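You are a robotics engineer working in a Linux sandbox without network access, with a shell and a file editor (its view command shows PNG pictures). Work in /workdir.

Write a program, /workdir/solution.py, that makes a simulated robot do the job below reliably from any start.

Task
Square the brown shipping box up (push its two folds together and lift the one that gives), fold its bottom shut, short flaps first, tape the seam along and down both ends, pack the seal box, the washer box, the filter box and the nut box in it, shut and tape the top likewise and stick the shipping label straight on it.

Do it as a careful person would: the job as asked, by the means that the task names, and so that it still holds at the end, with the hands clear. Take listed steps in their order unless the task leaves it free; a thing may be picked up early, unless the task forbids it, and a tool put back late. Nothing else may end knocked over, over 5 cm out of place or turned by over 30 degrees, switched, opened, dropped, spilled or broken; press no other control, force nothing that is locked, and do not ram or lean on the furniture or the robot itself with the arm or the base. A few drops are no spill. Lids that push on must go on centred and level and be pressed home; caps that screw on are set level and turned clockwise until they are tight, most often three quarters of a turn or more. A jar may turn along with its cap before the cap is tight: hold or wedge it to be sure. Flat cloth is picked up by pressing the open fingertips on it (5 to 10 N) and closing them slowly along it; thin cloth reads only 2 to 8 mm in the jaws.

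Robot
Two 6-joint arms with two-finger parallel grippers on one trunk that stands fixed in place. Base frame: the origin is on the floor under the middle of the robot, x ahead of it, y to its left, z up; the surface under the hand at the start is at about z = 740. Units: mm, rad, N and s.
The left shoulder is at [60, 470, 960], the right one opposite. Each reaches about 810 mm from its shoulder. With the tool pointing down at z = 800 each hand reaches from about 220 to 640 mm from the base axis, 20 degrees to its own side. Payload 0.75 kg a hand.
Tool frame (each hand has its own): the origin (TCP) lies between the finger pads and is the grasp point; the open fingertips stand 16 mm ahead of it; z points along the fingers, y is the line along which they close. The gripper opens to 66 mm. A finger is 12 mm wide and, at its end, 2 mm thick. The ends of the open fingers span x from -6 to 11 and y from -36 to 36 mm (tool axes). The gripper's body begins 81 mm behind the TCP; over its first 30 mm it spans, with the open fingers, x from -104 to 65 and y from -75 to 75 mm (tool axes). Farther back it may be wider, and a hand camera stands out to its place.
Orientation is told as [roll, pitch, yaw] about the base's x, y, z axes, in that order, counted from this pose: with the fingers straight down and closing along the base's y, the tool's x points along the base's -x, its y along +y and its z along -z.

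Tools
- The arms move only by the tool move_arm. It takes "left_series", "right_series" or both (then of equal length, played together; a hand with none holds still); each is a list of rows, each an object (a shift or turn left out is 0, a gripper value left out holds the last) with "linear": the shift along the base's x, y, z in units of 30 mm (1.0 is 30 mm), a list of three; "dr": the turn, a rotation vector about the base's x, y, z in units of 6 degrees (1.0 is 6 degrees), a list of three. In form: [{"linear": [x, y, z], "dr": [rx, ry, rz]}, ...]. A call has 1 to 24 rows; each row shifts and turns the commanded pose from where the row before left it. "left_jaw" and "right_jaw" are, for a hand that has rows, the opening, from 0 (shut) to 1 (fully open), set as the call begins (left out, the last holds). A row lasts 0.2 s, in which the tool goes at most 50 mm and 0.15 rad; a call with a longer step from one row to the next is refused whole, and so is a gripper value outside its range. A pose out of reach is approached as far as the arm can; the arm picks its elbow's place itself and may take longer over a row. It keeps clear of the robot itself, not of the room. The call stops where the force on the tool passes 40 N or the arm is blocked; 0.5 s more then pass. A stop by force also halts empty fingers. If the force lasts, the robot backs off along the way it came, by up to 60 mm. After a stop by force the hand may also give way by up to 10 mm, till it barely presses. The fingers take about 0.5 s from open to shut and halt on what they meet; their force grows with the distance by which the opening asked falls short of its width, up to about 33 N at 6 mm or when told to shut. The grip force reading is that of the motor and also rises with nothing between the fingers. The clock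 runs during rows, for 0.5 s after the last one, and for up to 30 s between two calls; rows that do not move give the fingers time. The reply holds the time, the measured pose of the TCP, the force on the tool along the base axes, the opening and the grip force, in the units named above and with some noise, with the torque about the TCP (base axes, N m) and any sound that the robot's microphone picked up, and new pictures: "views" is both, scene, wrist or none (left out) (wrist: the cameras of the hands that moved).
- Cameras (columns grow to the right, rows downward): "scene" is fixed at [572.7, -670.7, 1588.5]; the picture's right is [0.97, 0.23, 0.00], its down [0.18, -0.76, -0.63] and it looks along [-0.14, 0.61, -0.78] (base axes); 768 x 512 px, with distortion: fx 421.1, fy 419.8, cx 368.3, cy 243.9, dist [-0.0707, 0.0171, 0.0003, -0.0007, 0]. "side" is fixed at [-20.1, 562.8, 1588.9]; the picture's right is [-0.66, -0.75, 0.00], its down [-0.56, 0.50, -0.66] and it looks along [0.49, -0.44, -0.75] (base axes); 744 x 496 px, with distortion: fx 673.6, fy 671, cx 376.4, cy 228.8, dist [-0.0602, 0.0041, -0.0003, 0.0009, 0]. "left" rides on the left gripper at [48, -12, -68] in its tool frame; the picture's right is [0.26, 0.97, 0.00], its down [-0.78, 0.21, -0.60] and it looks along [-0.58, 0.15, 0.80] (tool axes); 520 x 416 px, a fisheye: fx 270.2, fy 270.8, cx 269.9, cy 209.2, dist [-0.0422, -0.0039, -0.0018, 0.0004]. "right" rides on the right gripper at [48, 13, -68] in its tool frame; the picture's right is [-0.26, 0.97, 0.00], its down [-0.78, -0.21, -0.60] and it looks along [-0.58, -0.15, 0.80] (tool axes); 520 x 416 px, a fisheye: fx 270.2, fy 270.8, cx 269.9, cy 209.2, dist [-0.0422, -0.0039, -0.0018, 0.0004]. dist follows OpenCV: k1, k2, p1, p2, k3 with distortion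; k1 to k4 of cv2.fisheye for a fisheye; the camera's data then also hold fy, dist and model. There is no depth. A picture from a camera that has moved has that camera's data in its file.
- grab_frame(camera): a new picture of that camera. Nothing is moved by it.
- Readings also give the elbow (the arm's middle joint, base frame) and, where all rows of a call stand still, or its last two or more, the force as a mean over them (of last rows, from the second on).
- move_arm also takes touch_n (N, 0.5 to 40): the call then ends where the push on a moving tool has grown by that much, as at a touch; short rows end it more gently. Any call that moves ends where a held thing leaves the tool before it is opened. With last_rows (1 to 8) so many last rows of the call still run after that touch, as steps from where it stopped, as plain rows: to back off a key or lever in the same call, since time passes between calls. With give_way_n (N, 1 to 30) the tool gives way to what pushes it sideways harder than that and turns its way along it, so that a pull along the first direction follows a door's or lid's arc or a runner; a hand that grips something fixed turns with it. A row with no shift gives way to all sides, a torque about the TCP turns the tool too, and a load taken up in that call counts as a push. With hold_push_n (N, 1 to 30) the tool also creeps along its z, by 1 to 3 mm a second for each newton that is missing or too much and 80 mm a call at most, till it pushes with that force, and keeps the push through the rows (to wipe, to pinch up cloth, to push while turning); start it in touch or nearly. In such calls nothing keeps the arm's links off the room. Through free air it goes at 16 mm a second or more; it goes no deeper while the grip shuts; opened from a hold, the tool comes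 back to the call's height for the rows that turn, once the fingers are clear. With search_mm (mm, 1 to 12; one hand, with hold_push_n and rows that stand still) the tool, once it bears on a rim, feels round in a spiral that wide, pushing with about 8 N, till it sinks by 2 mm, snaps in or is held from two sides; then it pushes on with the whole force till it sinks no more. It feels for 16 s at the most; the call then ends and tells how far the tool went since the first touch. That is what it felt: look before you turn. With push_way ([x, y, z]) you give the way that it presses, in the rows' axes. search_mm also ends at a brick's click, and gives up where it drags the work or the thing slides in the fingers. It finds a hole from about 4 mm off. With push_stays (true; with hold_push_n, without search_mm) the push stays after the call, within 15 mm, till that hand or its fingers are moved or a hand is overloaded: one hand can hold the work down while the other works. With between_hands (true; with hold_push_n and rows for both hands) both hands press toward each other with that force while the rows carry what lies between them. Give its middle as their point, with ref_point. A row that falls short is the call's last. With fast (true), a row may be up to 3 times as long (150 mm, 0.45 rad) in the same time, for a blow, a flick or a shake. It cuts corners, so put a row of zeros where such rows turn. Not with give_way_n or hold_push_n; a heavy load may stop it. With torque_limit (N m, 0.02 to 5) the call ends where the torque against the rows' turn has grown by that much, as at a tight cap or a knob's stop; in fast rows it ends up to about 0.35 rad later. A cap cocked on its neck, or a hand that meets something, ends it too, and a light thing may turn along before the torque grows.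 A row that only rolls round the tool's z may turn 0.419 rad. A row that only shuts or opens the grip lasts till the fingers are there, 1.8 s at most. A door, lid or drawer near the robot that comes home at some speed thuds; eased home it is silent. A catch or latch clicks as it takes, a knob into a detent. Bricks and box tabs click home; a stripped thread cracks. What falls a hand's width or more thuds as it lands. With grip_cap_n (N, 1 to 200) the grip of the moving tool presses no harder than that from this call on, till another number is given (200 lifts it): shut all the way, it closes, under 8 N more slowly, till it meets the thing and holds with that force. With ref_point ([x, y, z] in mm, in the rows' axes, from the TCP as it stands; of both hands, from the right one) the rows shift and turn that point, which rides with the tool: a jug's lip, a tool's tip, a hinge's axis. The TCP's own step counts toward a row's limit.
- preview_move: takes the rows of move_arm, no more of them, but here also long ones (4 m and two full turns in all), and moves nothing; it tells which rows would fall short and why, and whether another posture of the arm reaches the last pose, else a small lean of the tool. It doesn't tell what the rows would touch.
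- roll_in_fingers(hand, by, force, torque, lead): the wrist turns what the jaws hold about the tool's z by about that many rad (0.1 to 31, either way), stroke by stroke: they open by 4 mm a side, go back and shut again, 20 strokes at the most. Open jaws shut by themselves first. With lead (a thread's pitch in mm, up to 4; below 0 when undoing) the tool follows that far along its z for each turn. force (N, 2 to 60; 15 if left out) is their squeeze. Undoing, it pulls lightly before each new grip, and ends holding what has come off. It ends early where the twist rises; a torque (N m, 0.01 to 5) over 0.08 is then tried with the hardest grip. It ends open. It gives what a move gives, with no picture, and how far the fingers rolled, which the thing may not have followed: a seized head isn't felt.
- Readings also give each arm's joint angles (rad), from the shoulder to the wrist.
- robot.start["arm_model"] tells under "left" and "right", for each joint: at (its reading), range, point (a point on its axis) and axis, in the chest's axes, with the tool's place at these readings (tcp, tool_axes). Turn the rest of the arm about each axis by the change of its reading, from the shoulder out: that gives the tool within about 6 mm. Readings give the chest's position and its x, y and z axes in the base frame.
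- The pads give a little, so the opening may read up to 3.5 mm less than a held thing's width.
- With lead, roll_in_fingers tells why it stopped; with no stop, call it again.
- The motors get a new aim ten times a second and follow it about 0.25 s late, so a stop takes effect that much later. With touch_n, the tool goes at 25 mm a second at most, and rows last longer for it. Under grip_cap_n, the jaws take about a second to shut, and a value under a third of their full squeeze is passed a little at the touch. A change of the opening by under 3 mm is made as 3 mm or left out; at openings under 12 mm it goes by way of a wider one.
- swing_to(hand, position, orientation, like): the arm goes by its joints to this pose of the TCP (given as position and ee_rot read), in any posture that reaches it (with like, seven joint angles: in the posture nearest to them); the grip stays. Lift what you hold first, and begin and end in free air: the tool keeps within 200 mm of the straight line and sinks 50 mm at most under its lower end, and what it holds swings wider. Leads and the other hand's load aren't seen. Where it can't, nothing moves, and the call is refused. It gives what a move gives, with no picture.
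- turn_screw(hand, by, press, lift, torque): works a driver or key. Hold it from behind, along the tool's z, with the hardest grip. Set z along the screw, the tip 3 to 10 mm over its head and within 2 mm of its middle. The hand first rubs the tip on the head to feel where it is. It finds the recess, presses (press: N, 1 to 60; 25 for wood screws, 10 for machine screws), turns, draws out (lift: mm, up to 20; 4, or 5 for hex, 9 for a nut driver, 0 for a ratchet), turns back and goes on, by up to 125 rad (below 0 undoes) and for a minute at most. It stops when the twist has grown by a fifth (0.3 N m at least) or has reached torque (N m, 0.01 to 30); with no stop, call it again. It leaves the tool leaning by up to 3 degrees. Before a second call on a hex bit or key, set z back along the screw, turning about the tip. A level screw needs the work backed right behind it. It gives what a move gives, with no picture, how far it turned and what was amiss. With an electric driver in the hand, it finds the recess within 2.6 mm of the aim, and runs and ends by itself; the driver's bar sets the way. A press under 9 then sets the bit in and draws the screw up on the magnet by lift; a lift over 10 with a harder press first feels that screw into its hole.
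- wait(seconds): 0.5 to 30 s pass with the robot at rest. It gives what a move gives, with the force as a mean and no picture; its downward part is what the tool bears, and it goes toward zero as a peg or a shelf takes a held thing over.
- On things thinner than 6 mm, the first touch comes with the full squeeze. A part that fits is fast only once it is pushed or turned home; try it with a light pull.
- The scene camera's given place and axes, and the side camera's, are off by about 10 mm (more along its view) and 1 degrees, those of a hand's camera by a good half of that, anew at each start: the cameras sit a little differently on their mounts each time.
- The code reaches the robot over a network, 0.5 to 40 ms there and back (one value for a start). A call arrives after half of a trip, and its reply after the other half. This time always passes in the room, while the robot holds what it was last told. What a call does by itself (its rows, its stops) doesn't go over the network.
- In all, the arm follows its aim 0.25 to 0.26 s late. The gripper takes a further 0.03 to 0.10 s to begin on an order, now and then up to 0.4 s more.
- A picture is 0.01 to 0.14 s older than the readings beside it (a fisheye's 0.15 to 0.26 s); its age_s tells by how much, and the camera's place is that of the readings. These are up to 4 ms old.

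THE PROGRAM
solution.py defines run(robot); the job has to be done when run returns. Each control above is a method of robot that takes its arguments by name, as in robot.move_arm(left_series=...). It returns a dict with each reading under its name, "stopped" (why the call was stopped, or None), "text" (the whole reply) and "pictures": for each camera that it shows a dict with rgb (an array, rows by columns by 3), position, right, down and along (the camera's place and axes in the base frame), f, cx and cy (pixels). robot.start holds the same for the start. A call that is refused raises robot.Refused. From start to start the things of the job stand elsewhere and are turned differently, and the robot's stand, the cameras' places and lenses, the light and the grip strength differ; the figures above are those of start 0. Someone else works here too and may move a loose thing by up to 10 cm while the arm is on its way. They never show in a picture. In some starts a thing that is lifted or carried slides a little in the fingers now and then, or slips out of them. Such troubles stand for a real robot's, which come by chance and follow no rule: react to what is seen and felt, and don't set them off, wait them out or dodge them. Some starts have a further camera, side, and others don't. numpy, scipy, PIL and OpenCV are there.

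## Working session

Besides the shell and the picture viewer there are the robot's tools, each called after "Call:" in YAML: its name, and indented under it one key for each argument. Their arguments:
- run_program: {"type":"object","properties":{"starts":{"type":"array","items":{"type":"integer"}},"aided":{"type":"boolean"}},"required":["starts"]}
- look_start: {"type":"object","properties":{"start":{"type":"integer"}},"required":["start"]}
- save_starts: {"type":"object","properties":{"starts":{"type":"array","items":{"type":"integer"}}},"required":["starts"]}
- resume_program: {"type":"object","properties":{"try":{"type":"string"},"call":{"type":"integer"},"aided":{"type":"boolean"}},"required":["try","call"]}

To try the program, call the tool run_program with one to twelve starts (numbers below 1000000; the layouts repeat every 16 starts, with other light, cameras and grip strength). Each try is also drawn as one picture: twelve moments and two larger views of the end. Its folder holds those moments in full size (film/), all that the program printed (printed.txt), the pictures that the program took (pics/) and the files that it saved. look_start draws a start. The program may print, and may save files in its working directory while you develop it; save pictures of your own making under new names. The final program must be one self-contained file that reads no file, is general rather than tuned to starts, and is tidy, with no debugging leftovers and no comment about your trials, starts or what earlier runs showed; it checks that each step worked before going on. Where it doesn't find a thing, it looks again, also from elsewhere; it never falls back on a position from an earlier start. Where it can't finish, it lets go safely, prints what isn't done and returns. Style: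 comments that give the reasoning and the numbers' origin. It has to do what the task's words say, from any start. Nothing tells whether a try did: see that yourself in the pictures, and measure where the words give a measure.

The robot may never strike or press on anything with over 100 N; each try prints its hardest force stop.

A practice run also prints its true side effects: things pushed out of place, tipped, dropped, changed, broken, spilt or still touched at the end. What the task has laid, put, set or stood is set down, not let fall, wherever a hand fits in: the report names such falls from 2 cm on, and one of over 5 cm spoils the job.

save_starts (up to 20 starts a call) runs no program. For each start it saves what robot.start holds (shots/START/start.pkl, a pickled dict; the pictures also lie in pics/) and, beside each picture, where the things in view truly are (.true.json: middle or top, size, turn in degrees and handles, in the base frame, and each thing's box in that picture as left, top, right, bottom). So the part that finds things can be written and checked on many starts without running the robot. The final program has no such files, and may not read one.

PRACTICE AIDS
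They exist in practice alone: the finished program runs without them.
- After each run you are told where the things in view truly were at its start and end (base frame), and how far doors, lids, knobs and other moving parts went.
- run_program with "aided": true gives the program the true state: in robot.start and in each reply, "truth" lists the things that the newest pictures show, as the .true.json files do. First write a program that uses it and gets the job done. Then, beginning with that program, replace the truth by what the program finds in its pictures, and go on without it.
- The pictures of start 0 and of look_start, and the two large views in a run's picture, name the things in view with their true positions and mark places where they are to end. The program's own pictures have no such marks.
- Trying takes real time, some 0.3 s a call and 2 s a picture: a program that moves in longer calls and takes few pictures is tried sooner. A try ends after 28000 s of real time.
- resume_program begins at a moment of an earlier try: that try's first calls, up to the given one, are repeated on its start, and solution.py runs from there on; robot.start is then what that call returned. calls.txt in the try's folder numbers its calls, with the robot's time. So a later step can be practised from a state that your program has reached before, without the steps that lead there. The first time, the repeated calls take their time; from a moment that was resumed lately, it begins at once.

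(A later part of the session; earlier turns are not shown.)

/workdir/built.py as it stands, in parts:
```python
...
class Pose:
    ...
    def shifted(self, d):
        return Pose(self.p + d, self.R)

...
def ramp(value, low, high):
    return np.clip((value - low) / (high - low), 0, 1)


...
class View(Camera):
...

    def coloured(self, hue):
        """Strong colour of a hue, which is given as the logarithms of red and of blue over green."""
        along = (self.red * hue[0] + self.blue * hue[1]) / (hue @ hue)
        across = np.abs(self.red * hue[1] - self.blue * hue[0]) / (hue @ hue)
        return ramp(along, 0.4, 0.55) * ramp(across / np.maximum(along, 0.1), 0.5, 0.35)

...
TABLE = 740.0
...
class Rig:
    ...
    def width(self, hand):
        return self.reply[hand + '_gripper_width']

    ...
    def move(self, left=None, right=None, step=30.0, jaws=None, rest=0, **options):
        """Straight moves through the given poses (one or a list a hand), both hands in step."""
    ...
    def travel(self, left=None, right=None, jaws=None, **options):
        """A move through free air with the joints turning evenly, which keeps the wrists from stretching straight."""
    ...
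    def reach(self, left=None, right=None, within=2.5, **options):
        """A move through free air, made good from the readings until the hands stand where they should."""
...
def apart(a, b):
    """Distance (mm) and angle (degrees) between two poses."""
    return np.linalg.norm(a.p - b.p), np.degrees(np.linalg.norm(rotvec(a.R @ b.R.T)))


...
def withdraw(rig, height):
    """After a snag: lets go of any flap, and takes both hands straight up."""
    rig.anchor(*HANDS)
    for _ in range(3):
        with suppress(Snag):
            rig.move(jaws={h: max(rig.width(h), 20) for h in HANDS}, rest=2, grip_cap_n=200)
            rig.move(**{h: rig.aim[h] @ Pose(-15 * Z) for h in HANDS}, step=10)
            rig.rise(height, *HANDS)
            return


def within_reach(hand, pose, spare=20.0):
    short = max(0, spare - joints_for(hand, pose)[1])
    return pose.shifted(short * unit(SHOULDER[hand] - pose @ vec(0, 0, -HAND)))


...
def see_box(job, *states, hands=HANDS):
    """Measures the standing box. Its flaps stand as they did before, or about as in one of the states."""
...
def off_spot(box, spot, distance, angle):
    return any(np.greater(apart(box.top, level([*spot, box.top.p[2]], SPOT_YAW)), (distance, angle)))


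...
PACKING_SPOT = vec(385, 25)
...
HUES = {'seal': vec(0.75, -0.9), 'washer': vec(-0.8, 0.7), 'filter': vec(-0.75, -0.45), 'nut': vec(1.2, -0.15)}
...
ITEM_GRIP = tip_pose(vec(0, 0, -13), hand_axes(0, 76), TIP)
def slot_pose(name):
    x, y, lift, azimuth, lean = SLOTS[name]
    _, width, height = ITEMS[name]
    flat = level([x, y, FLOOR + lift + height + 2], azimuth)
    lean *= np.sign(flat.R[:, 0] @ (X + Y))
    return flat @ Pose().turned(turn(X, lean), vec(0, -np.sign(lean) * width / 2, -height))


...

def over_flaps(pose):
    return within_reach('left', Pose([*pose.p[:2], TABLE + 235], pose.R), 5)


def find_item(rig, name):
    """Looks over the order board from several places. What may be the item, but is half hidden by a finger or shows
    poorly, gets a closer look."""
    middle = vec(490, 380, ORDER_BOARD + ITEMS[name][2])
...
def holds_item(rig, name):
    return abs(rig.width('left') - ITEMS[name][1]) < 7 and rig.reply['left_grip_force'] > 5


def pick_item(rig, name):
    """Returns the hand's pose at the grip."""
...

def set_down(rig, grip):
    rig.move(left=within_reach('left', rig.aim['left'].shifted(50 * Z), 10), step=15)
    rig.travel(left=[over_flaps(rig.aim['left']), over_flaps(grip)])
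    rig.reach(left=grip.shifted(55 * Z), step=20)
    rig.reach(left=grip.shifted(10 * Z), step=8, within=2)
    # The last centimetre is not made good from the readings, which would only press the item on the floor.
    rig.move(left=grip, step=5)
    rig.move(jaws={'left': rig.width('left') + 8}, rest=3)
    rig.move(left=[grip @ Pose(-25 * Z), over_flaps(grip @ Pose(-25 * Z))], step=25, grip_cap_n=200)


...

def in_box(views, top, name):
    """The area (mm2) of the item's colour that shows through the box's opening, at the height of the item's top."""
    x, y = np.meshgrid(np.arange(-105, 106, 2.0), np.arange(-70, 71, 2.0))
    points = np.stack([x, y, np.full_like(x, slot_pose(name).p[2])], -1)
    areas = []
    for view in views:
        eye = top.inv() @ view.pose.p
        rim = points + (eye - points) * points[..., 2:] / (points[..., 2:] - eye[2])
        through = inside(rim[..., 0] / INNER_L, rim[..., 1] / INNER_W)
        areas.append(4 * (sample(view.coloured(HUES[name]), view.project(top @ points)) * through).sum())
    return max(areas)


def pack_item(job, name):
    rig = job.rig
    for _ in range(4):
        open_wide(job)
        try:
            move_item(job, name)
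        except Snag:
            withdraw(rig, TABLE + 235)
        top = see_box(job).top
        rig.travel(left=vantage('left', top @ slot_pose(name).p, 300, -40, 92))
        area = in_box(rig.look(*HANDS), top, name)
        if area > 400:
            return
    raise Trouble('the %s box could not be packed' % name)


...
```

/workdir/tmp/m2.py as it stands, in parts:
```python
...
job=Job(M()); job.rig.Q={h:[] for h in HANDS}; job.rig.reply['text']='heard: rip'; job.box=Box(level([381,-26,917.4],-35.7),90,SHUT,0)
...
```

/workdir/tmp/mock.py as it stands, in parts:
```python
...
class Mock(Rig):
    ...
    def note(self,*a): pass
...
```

```bash
cd /workdir; cat src/taping.py src/labelling.py
```

```text
from closing import *

# The gun's axes: origin in the roller's middle, x away from the handle, y towards the roll, z along the axles.
GUN_GRIP = Pose([-190, 33.5, -3], tool_axes(heading(0, 52), -Y))
SHUT, SPRUNG = [90, 90, 90, 90], [90, 90, 52, 52]


def gun_at(x, z, tilt, y=0.0):
    """The gun in the top's axes with its roller across the seam; at tilt 0 the handle stands straight up."""
    forward = heading(0, 90 - tilt)
    return Pose([x, y, z], np.column_stack([forward, np.cross(-Y, forward), -Y]))


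def hover(top, x, y=0.0):
    """The gun upright and so high that its roller clears the label feeder as it swings to or from its mat."""
    return top @ gun_at(x, TABLE + 235 - top.p[2], 0, y)


def straddle(z, x=-82.0):
    """Open fingertips on both long flaps, astride the seam at the left end."""
    return tip_pose(vec(x, 0, z + 2.7), hand_axes(0, 63), TIP)


def side_hold(z):
    """Shut fingertips on the far flap, clear of the tape's track."""
    return tip_pose(vec(-75, 60, z), hand_axes(-60, 48, -90), TIP)


def hold_flaps(job):
    """Presses both long flaps shut and measures the box again, as the press may shift it. Returns the hand's aim."""
    rig, box = job.rig, job.box
    rig.travel(left=box.top @ straddle(95), jaws={'left': 66})
    rig.reach(left=box.top @ straddle(58))
    for z, force in ((25, 6), (0, 12)):
        rig.move(left=rig.loaded('left', box.top @ straddle(z), (-force * Z, TIP)), step=6)
    rig.note('held')
    hold = rig.aim['left']
    see_box(job, SHUT, hands=['right'])
    return hold


def gun_way(gun, grip):
    """From high up to just above the grip. Straight ahead of the shoulder the wrist would pass through its
    stretched posture on the way down, so for a gun that lies there the way begins farther left."""
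    aside = max(0, -375 - gun.p[1]) * Y
    return [(gun @ grip).shifted(shift) for shift in (aside + 150 * Z, aside + 55 * Z, 55 * Z)]


def holds_gun(rig):
    """The handle is 21 mm thick, and reads more where it has twisted between the pads."""
    return 15 < rig.width('right') < 40 and rig.reply['right_grip_force'] > 15


def grasp_gun(job):
    rig, way = job.rig, gun_way(job.gun, GUN_GRIP)
    rig.travel(right=way[0])
    rig.reach(right=way[1:], step=20)
    fit, gun = fit_gun(rig.look('right'), job.gun)
    rig.seen('the tape gun', None, fit)
    if fit.quality < 0.45 or apart(gun, job.gun)[0] > 15:
        raise Snag('the tape gun is not where it was')
    job.gun, grip = gun, gun @ GUN_GRIP
    rig.reach(right=grip.shifted(35 * Z), jaws={'right': 55})
    rig.reach(right=grip, step=10)
    rig.move(jaws={'right': 0}, rest=4, grip_cap_n=200)
    if job.idle and (job.home is None or apart(gun, job.idle)[0] > 25):
        # Where someone else has put the gun is where it belongs from then on.
        job.home = gun
    job.idle = None
    rig.move(right=way[-1], step=12)
    if not holds_gun(rig):
        raise Snag('the tape gun is not between the fingers')
    rig.move(right=way[1::-1], step=20)


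def leave_gun(job):
    rig = job.rig
    rig.anchor('right')
    rig.move(jaws={'right': 50}, rest=3)
    rig.move(right=gun_way(job.gun, GUN_GRIP)[::-1], step=20)


def take_gun(job):
    for _ in range(5):
        job.gun = see_gun(job.rig, job.gun, 300)
        try:
            return grasp_gun(job)
        except Snag:
            if holds_gun(job.rig):
                return
            leave_gun(job)
    raise Trouble('the tape gun could not be taken')


def see_grip(rig, grip, hands):
    """The gun's weight turns it between the pads, so its place in the hand is measured."""
    views = rig.look(*hands)
    handle = rig.pose('right') @ grip.inv() @ Pose(GUN_GRIP.p)
    parts = [(p - GUN_GRIP.p, yaw, half) for p, yaw, half in GUN + [TAPE_RUN]]
    fit = locate(views, [view.warm() for view in views], rigid(parts, handle),
                 [[0, 0, 0, 0, droop, 0] for droop in (0, -6, 6, -12)], [5, 1, 5, 2, 8, 1.5], np.zeros(6), enough=0.8)
    rig.seen('the grip', views, fit)
    return Pose(GUN_GRIP.p) @ adjusted(handle, fit.x).inv() @ rig.pose('right') if fit.found >= 15 else grip


class Stroke:
    """Leads the gun's roller over the box while the left hand is sent to `hold`. The soft arm trails by up to two
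    centimetres under the tape's pull, so the readings are used to keep the roller on the seam."""

    def __init__(self, job, grip, hold):
        self.rig, self.top, self.grip, self.hold, self.aside = job.rig, job.box.top, grip, hold, 0.0

    def roller(self):
        return self.top.inv() @ (self.rig.pose('right') @ self.grip.inv()).p

    def hand_at(self, x, z, tilt):
        """Where the arm is too short, the handle is slewed about the roller, which gains 6 mm a degree."""
        gun = gun_at(x, z, tilt, self.aside)
        return first_in_reach('right', [self.top @ gun.turned(turn(Z, slew) @ turn(X, slew / 2), gun.p) @ self.grip
                                        for slew in np.arange(0, 7, 0.5)])

    def roll(self, *points, step=6):
        for point in points:
            # With the tape stuck on, a stop by force must not end the stroke.
            with suppress(Snag):
                if apart(self.rig.aim['left'], self.hold)[0] > 3:
                    self.rig.move(left=self.hold, step=6)
                self.rig.move(right=self.hand_at(*point), step=step)
            self.rig.gunlog(self.top, self.grip)
            if not holds_gun(self.rig):
                raise Snag('the tape gun has left the fingers')
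            self.aside = np.clip(self.aside + 0.4 * (2 - self.roller()[1]), -15, 15)


def up_right_end(stroke):
    """The roller starts 57 mm down the wall. The tape takes under 2 to 3 N, and the arm gives 8 mm a newton this way,
    so the roller is sent deep into the box. It catches on the edge unless it is led well over it."""
    stroke.rig.reach(right=stroke.hand_at(148, -57, 0))
    stroke.roll((110, -57, 0), (78, -57, 0), (76, -35, 0), (78, -10, 0), (100, 12, 0))
    for more in range(5):
        stroke.roll((92 - 4 * more, 18 + 3 * more, 5))
        if stroke.roller()[0] < 100:
            return
    raise Snag('the roller does not get over the edge')


def along_seam(stroke):
    """Halfway along, the tape holds the flaps, and the left hand gets out of its track."""
    rig, top = stroke.rig, stroke.top
    stroke.roll((80, -3, 10))
    stroke.aside -= 3
    stroke.roll((40, -6, 15), (-10, -6, 20))
    rig.move(left=top @ straddle(25, -95), step=8)
    rig.anchor('left')
    rig.move(left=top @ side_hold(30), jaws={'left': 0})
    rig.reach(left=top @ side_hold(15))
    stroke.hold = rig.loaded('left', top @ side_hold(0), (-9 * Z, TIP))
    # The more the gun leans, the more the tape's drag lifts the roller.
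    stroke.roll((-50, -11, 25), (-95, -16, 32), (-125, -15, 42))


def down_left_end(stroke):
    """Past the edge the roller hangs free, and is brought to the very top of the wall before it presses on it. The gun
    leans far enough to keep its blade off the wall, and cuts the tape as it is drawn off and stood up again."""
    stroke.aside = 2.0
    stroke.roll((-143, 2, 59))
    stroke.aside = 2.0
    with suppress(Snag):
        stroke.rig.reach(right=stroke.hand_at(-143, -3, 59), step=6)
    stroke.roll((-115, -3, 59))
    # Pressing this way twists the handle in the fingers, so it is no harder than it takes to hear the tape come off.
    for x in (-95, -87, -79, -71):
        stroke.roll((x, 1, 59))
        if stroke.roller()[2] > 9:
            raise Snag('the roller is not on the end wall')
        stroke.roll((x + 2, -22, 59))
        if stroke.rig.heard('rip'):
            break
    stroke.roll((x + 5, -48, 59))
    stroke.roll((-150, -50, 45))
    stroke.roll((-155, -20, 35), (-150, 30, 30), (-140, 75, 20), step=15)


def lay_tape(job, grip, hold):
    rig, top, stroke = job.rig, job.box.top, Stroke(job, grip, hold)
    try:
        up_right_end(stroke)
        along_seam(stroke)
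        down_left_end(stroke)
        rig.move(right=top @ gun_at(-60, 75, 10, -60) @ grip, left=top @ side_hold(80).shifted(vec(-20, 40, 0)), step=20)
    except Snag:
        rig.rise(rig.aim['right'].p[2] + 75 - stroke.roller()[2], 'right')
        rig.rise(top.p[2] + 100, 'left')


def return_gun(job, grip):
    """From anywhere at the height of `hover` back to where the gun was first taken. The arm cannot fold much closer
    than to a gun whose roller lies at x = 550."""
    rig, job.gun = job.rig, job.home.shifted(np.clip(555 - job.home.p[0], 0, 15) * X)
    rig.travel(right=gun_way(job.gun, grip)[0])
    grip = see_grip(rig, grip, ['right'])
    rig.reach(right=gun_way(job.gun, grip)[1:], step=20)
    rig.reach(right=(job.gun @ grip).shifted(2 * Z), step=8)
    leave_gun(job)


def stow_gun(job):
    """Sees to it that the gun lies in its place, whatever has become of it."""
    rig = job.rig
    for _ in range(4):
        try:
            if holds_gun(rig):
                rig.rise(TABLE + 235, 'right')
                return_gun(job, GUN_GRIP)
            job.gun = see_gun(rig, job.gun, 300)
            distance, angle = apart(job.gun, job.home or job.gun)
            if job.idle or distance < 32 and angle < 12:
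                job.idle = job.idle or job.gun
                return
            take_gun(job)
        except Snag:
            rig.anchor('right')
    raise Trouble('the tape gun could not be put back')


def tape_track(view, stations, across):
    """For each station, how far beside it the tape's middle runs; nan where there is no tape. The tape is 48 mm wide
    and more orange than the board on both sides of it."""
    offsets = np.arange(-66, 67, 2.0)
    tint = sample(view.red - view.blue, view.project(stations[:, None] + offsets[:, None] * across))
    middles = np.arange(-30, 31, 2.0)
    away = offsets[:, None] - middles
    band, left, right = (part / part.sum(0) for part in (np.abs(away) < 23, np.abs(away + 31) < 6, np.abs(away - 31) < 6))
    contrast = tint @ band - np.maximum(tint @ left, tint @ right)
    return np.where(contrast.max(1) > 0.1, middles[contrast.argmax(1)], np.nan)


def taped(views, top, stations):
    """For each station on the seam's line, whether a picture shows tape that laps it by 8 mm a side."""
    return np.any([np.abs(tape_track(view, top @ stations, top.R[:, 1])) <= 16 for view in views], 0)


SEAM = np.arange(-100, 101, 20.0)[:, None] * X


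def tape_missing(job):
    """The number of places without tape, of eleven on the seam and five on the upper 42 mm of each end."""
    rig, top = job.rig, see_box(job, SHUT, SPRUNG).top
    views = rig.views
    rig.travel(left=vantage('left', top @ vec(-HALF_L, 0, -30), 240, -32, 64), right=top @ Pose([185, -30, 90], hand_axes(120, 64)))
    found = [taped(views + rig.look(*HANDS), top, SEAM)]
    for hand, view in zip(HANDS, rig.views):
        found.append(taped([view], top, -SIDE[hand] * HALF_L * X - np.arange(14, 43, 7.0)[:, None] * Z))
    rig.note('tape', *[''.join('#' if v else '-' for v in f) for f in found])
    return int(np.sum(~np.concatenate(found)))


def run_tape(job):
    rig = job.rig
    hold = hold_flaps(job)
    take_gun(job)
    rig.travel(right=[hover(job.box.top, 160) @ GUN_GRIP, job.box.top @ gun_at(160, -20, 0) @ GUN_GRIP])
    grip = see_grip(rig, GUN_GRIP, HANDS)
    rig.griplog(grip)
    rig.anchor('right')
    lay_tape(job, grip, hold)
    if holds_gun(rig):
        rig.travel(right=hover(job.box.top, 140, -100) @ grip)
        return_gun(job, grip)


def tape_seam(job):
    """A strip that has run off the seam or broken off is gone over with another."""
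    for allowed in (0, 0, 2, 2):
        with suppress(Snag):
            run_tape(job)
        stow_gun(job)
        if tape_missing(job) <= allowed:
            return
    raise Trouble('the tape does not cover the seam and its ends')
from packing import *

# The label's axes: origin in its middle, x along it and away from the end that overhangs the feeder.
# One finger goes under that end's right corner and one over it.
LABEL_GRIP = tip_pose(vec(-46, -26, 0), turn(Y, 22) @ hand_axes(55, 0, 90), (2, 0, 11))
LABEL_Y = -33.0


def push_out(job):
    """The hand that lays the label reaches back over the robot's platform unless the box stands 395 mm out."""
    rig, top = job.rig, job.box.top
    way = (400 - top.p[0]) / top.R[0, 1]
    if way > 12:
        top = top @ Pose(-ALONG * X)
        rig.travel(right=(top @ back_stop(25)).shifted(70 * Z), jaws={'right': 60})
        rig.reach(right=top @ back_stop(15))
        rig.move(right=top @ back_stop(-way), step=8)
        rig.move(right=(top @ back_stop(25 - way)).shifted(70 * Z))
        job.box.top = job.box.top @ Pose(way * Y)
    see_box(job)


def take_label(job):
    rig, centre = job.rig, job.gun @ vec(-100, -85, 0)
    centre[2] = FEEDER
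    label = sight(rig, ['right'], centre, lambda views: fit_label(views[0], centre, 160, range(-40, 41, 8)),
                  'the label', 230, 88).pose
    grip = (label @ LABEL_GRIP).shifted(4 * Z)
    ready = grip @ Pose(-45 * Z)
    rig.travel(right=ready.shifted(90 * Z), jaws={'right': 30})
    rig.reach(right=ready)
    view, = rig.look('right')
    again = Sighting(view, view.white(), LABEL_HALF, 1, label, 1)
    rig.seen('the label', None, again)
    if again.quality < 0.7 or apart(again.pose, label)[0] > 9:
        raise Snag('the label is not where it was')
    rig.reach(right=grip, step=10)
    rig.move(jaws={'right': 0}, rest=4, grip_cap_n=200)
    rig.move(right=[grip.shifted(45 * Z), grip.shifted(vec(-20, 0, 130))], step=12)


def hanging_label(held):
    """The label as six strips that droop like a beam. Values: shift and turn of the held end, slope of the free one."""
    def shape(v):
        slope = 22 + (v[:, 6:] - 22) * (1 - (1 - np.arange(6) / 5) ** 3)
        R = turns(Y, slope.ravel()).reshape(-1, 6, 3, 3)
        along = R[..., 0] * LABEL_HALF[0] / 3
        return placed(Slabs(np.cumsum(along, 1) - along / 2, R, [LABEL_HALF / [6, 1, 1]] * 6), held, v)
    return shape


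def label_askew(rig):
    """The label sags and turns between the pads. Returns the angle by which its free end hangs to the side."""
    views = rig.look('left')
    held = rig.pose('right') @ LABEL_GRIP.inv() @ Pose([-LABEL_HALF[0], 0, 4])
    fit = locate(views, [views[0].white()], hanging_label(held), [[0, 0, 0, -6, 0, yaw, 42] for yaw in (0, 12, -12)],
                 [6, 6, 3, 5, 4, 10, 10], [15, 15, 0, 0, 0, 25, 0], enough=0.7, spacing=4)
    rig.seen('the label held', views, fit)
    if fit.found < 25:
        raise Snag('the label is not between the fingers')
    first, *_, last = held.inv() @ hanging_label(held)(fit.x[None]).p[0]
    return np.degrees(np.arcsin((last - first)[1] / (LABEL_HALF[0] * 5 / 3)))


def lay_label(job):
    """The free end touches first and sticks; the hand then comes down and back, so that the label lies out flat."""
    rig, top = job.rig, job.box.top @ Pose(LABEL_Y * Y)

    def at(x, z, y=0):
        return top @ Pose([x, y, z]) @ LABEL_GRIP

    # The wrist has to roll over on the way, which tips the hand down; the label must stay above the feeder meanwhile.
    first, last = (rig.solve('right', pose) for pose in (rig.aim['right'], at(14, 105)))
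    way = [forward('right', first + (last - first) * s)[0] for s in (0.15, 0.3, 0.5, 0.7, 0.85)]
    rig.travel(right=[Pose([*pose.p[:2], FEEDER + 195], pose.R) for pose in way] + [at(14, 105)],
               left=vantage('left', top @ vec(0, 0, 70), 230, -40, 88))
    rig.reach(right=at(14, 105))
    askew = label_askew(rig)
    rig.note('askew', askew)
    rig.packed(top)
    top = top @ Pose().turned(turn(Z, -askew), vec(*LABEL_GRIP.p[:2], 0))
    rig.reach(right=at(14, 80))
    rig.reach(right=at(13, 50), step=6)
    rig.reach(right=at(2, 20), step=6)
    rig.move(jaws={'right': 12}, rest=3)
    rig.move(right=at(-3, 25, -30), step=6)
    rig.move(right=at(2, 80, -90), step=12)


def label_on_box(job):
    """The label's pose, if it lies on the box's top."""
    rig, top = job.rig, see_box(job).top
    rig.travel(left=vantage('left', top.p, 280, -40, 92))
    seen = fit_label(rig.look('left')[0], top.p, 70, azimuth_of(top.R[:, 0]) + np.arange(-40, 41, 8))
    rig.seen('the label', None, seen)
    rig.packed(top)
    return level([*seen.pose.p[:2], top.p[2]], azimuth_of(seen.pose.R[:, 0])) if seen.quality > 0.7 else None


def press_label(job, label):
    """Dabs the label down from its middle outward; wiping could shift it before the glue holds."""
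    rig, R = job.rig, hand_axes(90, 66)
    park(rig, 'left')
    rig.travel(right=label @ touching(40 * Z, Z, R, 20), jaws={'right': 20})
    for x in (0, 40, -40):
        for y in (0, 27, -27):
            dab = label @ touching(vec(x, y, 0), Z, R, 20)
            rig.move(right=dab.shifted(14 * Z), step=15)
            with suppress(Snag):
                rig.move(right=rig.loaded('right', dab, (-5 * Z, TIP)), step=8)
            rig.note('dab', (label.inv() @ (rig.pose('right') @ TIP))[2], rig.force('right')[2])
            rig.move(right=dab.shifted(14 * Z), step=15)


def stick_label(job):
    for _ in range(4):
        try:
            push_out(job)
            take_label(job)
            lay_label(job)
        except Snag:
            withdraw(job.rig, job.box.top.p[2] + 115)
        label = label_on_box(job)
        if label:
            break
    else:
        raise Trouble('the label could not be laid on the box')
    press_label(job, label)
    label = label_on_box(job)
    if not label or apart(label, job.box.top)[1] > 7:
        raise Trouble('the label does not lie straight on the box')
```

```bash
cd /workdir; python3 - <<'E'
import re
def sub(f,a,b,n=1):
    s=open(f).read(); assert s.count(a)>=1,(f,a); open(f,'w').write(s.replace(a,b) if n==0 else s.replace(a,b,n))
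sub('src/vision.py','''    def coloured(self, hue):
        """Strong colour of a hue, which is given as the logarithms of red and of blue over green."""''','''    def coloured(self, hue, least=0.4):
        """Colour of a hue, given as the logarithms of red and of blue over green, at more than `least` of its strength."""''')
sub('src/vision.py','ramp(along, 0.4, 0.55)','ramp(along, least, least + 0.15)')
sub('src/packing.py','''def over_flaps(pose):
    return within_reach('left', Pose([*pose.p[:2], TABLE + 235], pose.R), 5)
''','''def over_flaps(pose):
    """So high that an item in the fingers passes 3 cm over the upright flaps, and drawn in from where the arm would
    have to stretch for that."""
    for _ in range(3):
        pose = within_reach('left', Pose([*pose.p[:2], TABLE + 245], pose.R), 35)
    return pose
''')
s=open('src/packing.py').read()
a=s.index('def set_down('); b=s.index('def in_box(')
s=s[:a]+'''def leave_item(rig, grip):
    rig.move(jaws={'left': rig.width('left') + 8}, rest=3)
    rig.move(left=[grip @ Pose(-25 * Z), over_flaps(grip @ Pose(-25 * Z))], step=25, grip_cap_n=200)


def set_down(rig, grip):
    rig.move(left=within_reach('left', rig.aim['left'].shifted(50 * Z), 10), step=15)
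    rig.reach(left=over_flaps(rig.aim['left']), within=8)
    rig.travel(left=over_flaps(grip))
    rig.reach(left=grip.shifted(55 * Z), step=20)
    rig.reach(left=grip.shifted(10 * Z), step=8, within=2)
    # The last centimetre is not made good from the readings, which would only press the item on the floor.
    rig.move(left=grip, step=5)
    rig.note('in')
    leave_item(rig, grip)


def move_item(job, name):
    """An item that cannot be got into its place goes back to where it was, so that it is never let fall."""
    rig, top = job.rig, job.box.top
    grip = pick_item(rig, name)
    # The box may have been moved meanwhile. Within 6 mm, the earlier measure by two cameras is the better one.
    box = see_box(job, hands=['right'])
    if off_spot(box, PACKING_SPOT, 40, 10):
        return leave_item(rig, grip)
    try:
        set_down(rig, (box.top if apart(box.top, top)[0] > 6 else top) @ slot_pose(name) @ ITEM_GRIP)
    except Snag:
        if not holds_item(rig, name):
            raise
        set_down(rig, grip)


'''+s[b:]
s=s.replace('''    areas = []
    for view in views:''','''    # Lit by the light from its own walls, the box's inside comes up to 0.6 of the seal box's orange.
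    least, areas = 0.62 if name == 'seal' else 0.4, []
    for view in views:''').replace("view.coloured(HUES[name]), view.project","view.coloured(HUES[name], least), view.project")
s=s.replace('''        if area > 400:
            return''','''        # The coloured half of an item's top has 1600 mm2 or more, of which the walls may hide most.
        if area > 200:
            return''').replace("withdraw(rig, TABLE + 235)","withdraw(rig, TABLE + 245)")
open('src/packing.py','w').write(s)
sub('src/boxwork.py',"max(rig.width(h), 20)","max(rig.width(h) + 8, 20)")
sub('src/boxwork.py','After a snag: lets go of any flap,','After a snag: lets go of what the fingers may hold,')
E
cat > tmp/unused.py <<'E'
import ast,builtins,collections,sys
src=open('/workdir/built.py').read(); T=ast.parse(src)
loads=collections.Counter(); attrs=collections.Counter()
for n in ast.walk(T):
    if isinstance(n,ast.Name) and isinstance(n.ctx,ast.Load): loads[n.id]+=1
    if isinstance(n,ast.Attribute) and isinstance(n.ctx,ast.Load): attrs[n.attr]+=1
top=[]
for n in T.body:
    if isinstance(n,(ast.FunctionDef,ast.ClassDef)): top.append(n.name)
    elif isinstance(n,ast.Assign): top+=[m.id for t in n.targets for m in ast.walk(t) if isinstance(m,ast.Name)]
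    elif isinstance(n,(ast.Import,ast.ImportFrom)): top+=[a.asname or a.name for a in n.names]
print('unused top',[t for t in top if not loads[t]]); print('dup',[t for t,c in collections.Counter(top).items() if c>1])
for c in T.body:
    if isinstance(c,ast.ClassDef):
        print(c.name,'unused',[f.name for f in c.body if isinstance(f,ast.FunctionDef) and not f.name.startswith('__') and not attrs[f.name]],sorted({n.attr for n in ast.walk(c) if isinstance(n,ast.Attribute) and isinstance(n.ctx,ast.Store) and not attrs[n.attr]}))
def check(f,outer):
    st={n.id for n in ast.walk(f) if isinstance(n,ast.Name) and isinstance(n.ctx,ast.Store)}|{a.arg for n in ast.walk(f) if isinstance(n,ast.arguments) for a in n.args+n.kwonlyargs+[x for x in (n.vararg,n.kwarg) if x]}|{n.name for n in ast.walk(f) if isinstance(n,(ast.FunctionDef,ast.ExceptHandler)) and n is not f and n.name}
    ld={n.id for n in ast.walk(f) if isinstance(n,ast.Name) and isinstance(n.ctx,ast.Load)}
    u=st-ld-{'_','self'}; m=ld-st-set(top)-set(dir(builtins)); sh=st&set(top)
    if u or m or sh: print(f.name,'unused',u,'missing',m,'shadows',sh)
for n in T.body:
    if isinstance(n,ast.FunctionDef): check(n,0)
    if isinstance(n,ast.ClassDef):
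        for f in n.body:
            if isinstance(f,ast.FunctionDef): check(f,0)
print('long',[(i+1,len(l)) for i,l in enumerate(src.split('\n')) if len(l)>130])
E
./build; python3 tmp/unused.py; cat tmp/mock.py | head -60; cat tmp/m2.py | head -40
```

```text
/workdir/built.py 2109 lines
unused top ['run']
dup []
Pose unused [] []
Camera unused ['on_level', 'resample'] []
View unused [] []
Slabs unused [] []
Wire unused [] []
Fit unused [] []
Snag unused [] []
Rig unused ['force'] []
Trouble unused [] []
Box unused [] []
Stroke unused [] []
Sighting unused [] ['fit', 'score']
Job unused [] []
outline unused {'spacing', 'margin'} missing set() shadows set()
find_edges unused set() missing set() shadows {'inside'}
gun_at unused set() missing set() shadows {'forward'}
long [(948, 132), (1602, 132), (1700, 131)]
from dev2 import *
import main
from main import *
class Mock(Rig):
    """follows every command exactly"""
    def __init__(self):
        self.offsets={h:np.zeros(6) for h in HANDS}; self.lead={h:np.zeros(6) for h in HANDS}; self.mount=dict(MOUNT)
        self.aim={h:Pose([320,400*SIDE[h],1100],hand_axes(-20*SIDE[h],75)) for h in HANDS}; self.w={'left':66,'right':22}; self.reply={'left_grip_force':30,'right_grip_force':30}; self.worst=999
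    def pose(self,h): return self.aim[h]
    def width(self,h): return self.w[h]
    def joints(self,h): return joints_for(h,self.aim[h])[0]
    def play(self,paths,jaws=None,**o):
        for h,p in paths.items():
            self.worst=min(self.worst,min(joints_for(h,x)[1] for x in p)); self.aim[h]=p[-1]
    def wait(self,s): pass
    def note(self,*a): pass
    def gunlog(self,T,G): print(f0(T.inv()@(self.aim['right']@G.inv()).p),'%.0f'%joints_for('right',self.aim['right'])[1],end='; ')
if __name__=='__main__':
    job=Job(Mock()); job.box=Box(level([381,-26,917.4],-35.7),90,SHUT,0)
    G=Pose([-196,33.7,-2],tool_axes(heading(0,37.5),-Y)); job.rig.aim['right']=job.box.top@gun_at(160,-20,0)@G
    hold=job.rig.aim['left']=job.box.top@straddle(-20)
    lay_tape(job,G,hold); print(job.rig.worst)
import sys
sys.path.insert(0,'/workdir'); sys.path.insert(0,'/workdir/tmp')
from mock import *
class M(Mock):
    def loaded(s,h,p,*a): return p
    def rolled(s,f): return ''
    def play(self,paths,jaws=None,**o):
        for h,p in paths.items():
            Q=np.degrees([joints_for(h,x)[0] for x in p]); self.Q[h]+=list(Q)
        Mock.play(self,paths,jaws,**o)
for a,b in (((385,-30,-32,0),(367,-2,-32,1)),((360,-5,-25,1),(385,25,-32,2))):
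    r=M(); r.Q={h:[] for h in HANDS}; quarter_turn(r,vec(*a),vec(*b)); print(r.worst,*[(f0(np.min(r.Q[h],0)),f0(np.max(r.Q[h],0))) for h in HANDS])
job=Job(M()); job.rig.Q={h:[] for h in HANDS}; job.rig.reply['text']='heard: rip'; job.box=Box(level([381,-26,917.4],-35.7),90,SHUT,0)
G=Pose([-196,33.7,-2],tool_axes(heading(0,37.5),-Y)); job.rig.aim['right']=job.box.top@gun_at(160,-20,0)@G
hold=job.rig.aim['left']=job.box.top@straddle(-20)
lay_tape(job,G,hold); print(job.rig.worst)
job.rig.aim['left']=level([660,300,773],0)@ITEM_GRIP; set_down(job.rig,level([385,25,844],-32)@slot_pose('filter')@ITEM_GRIP)
```

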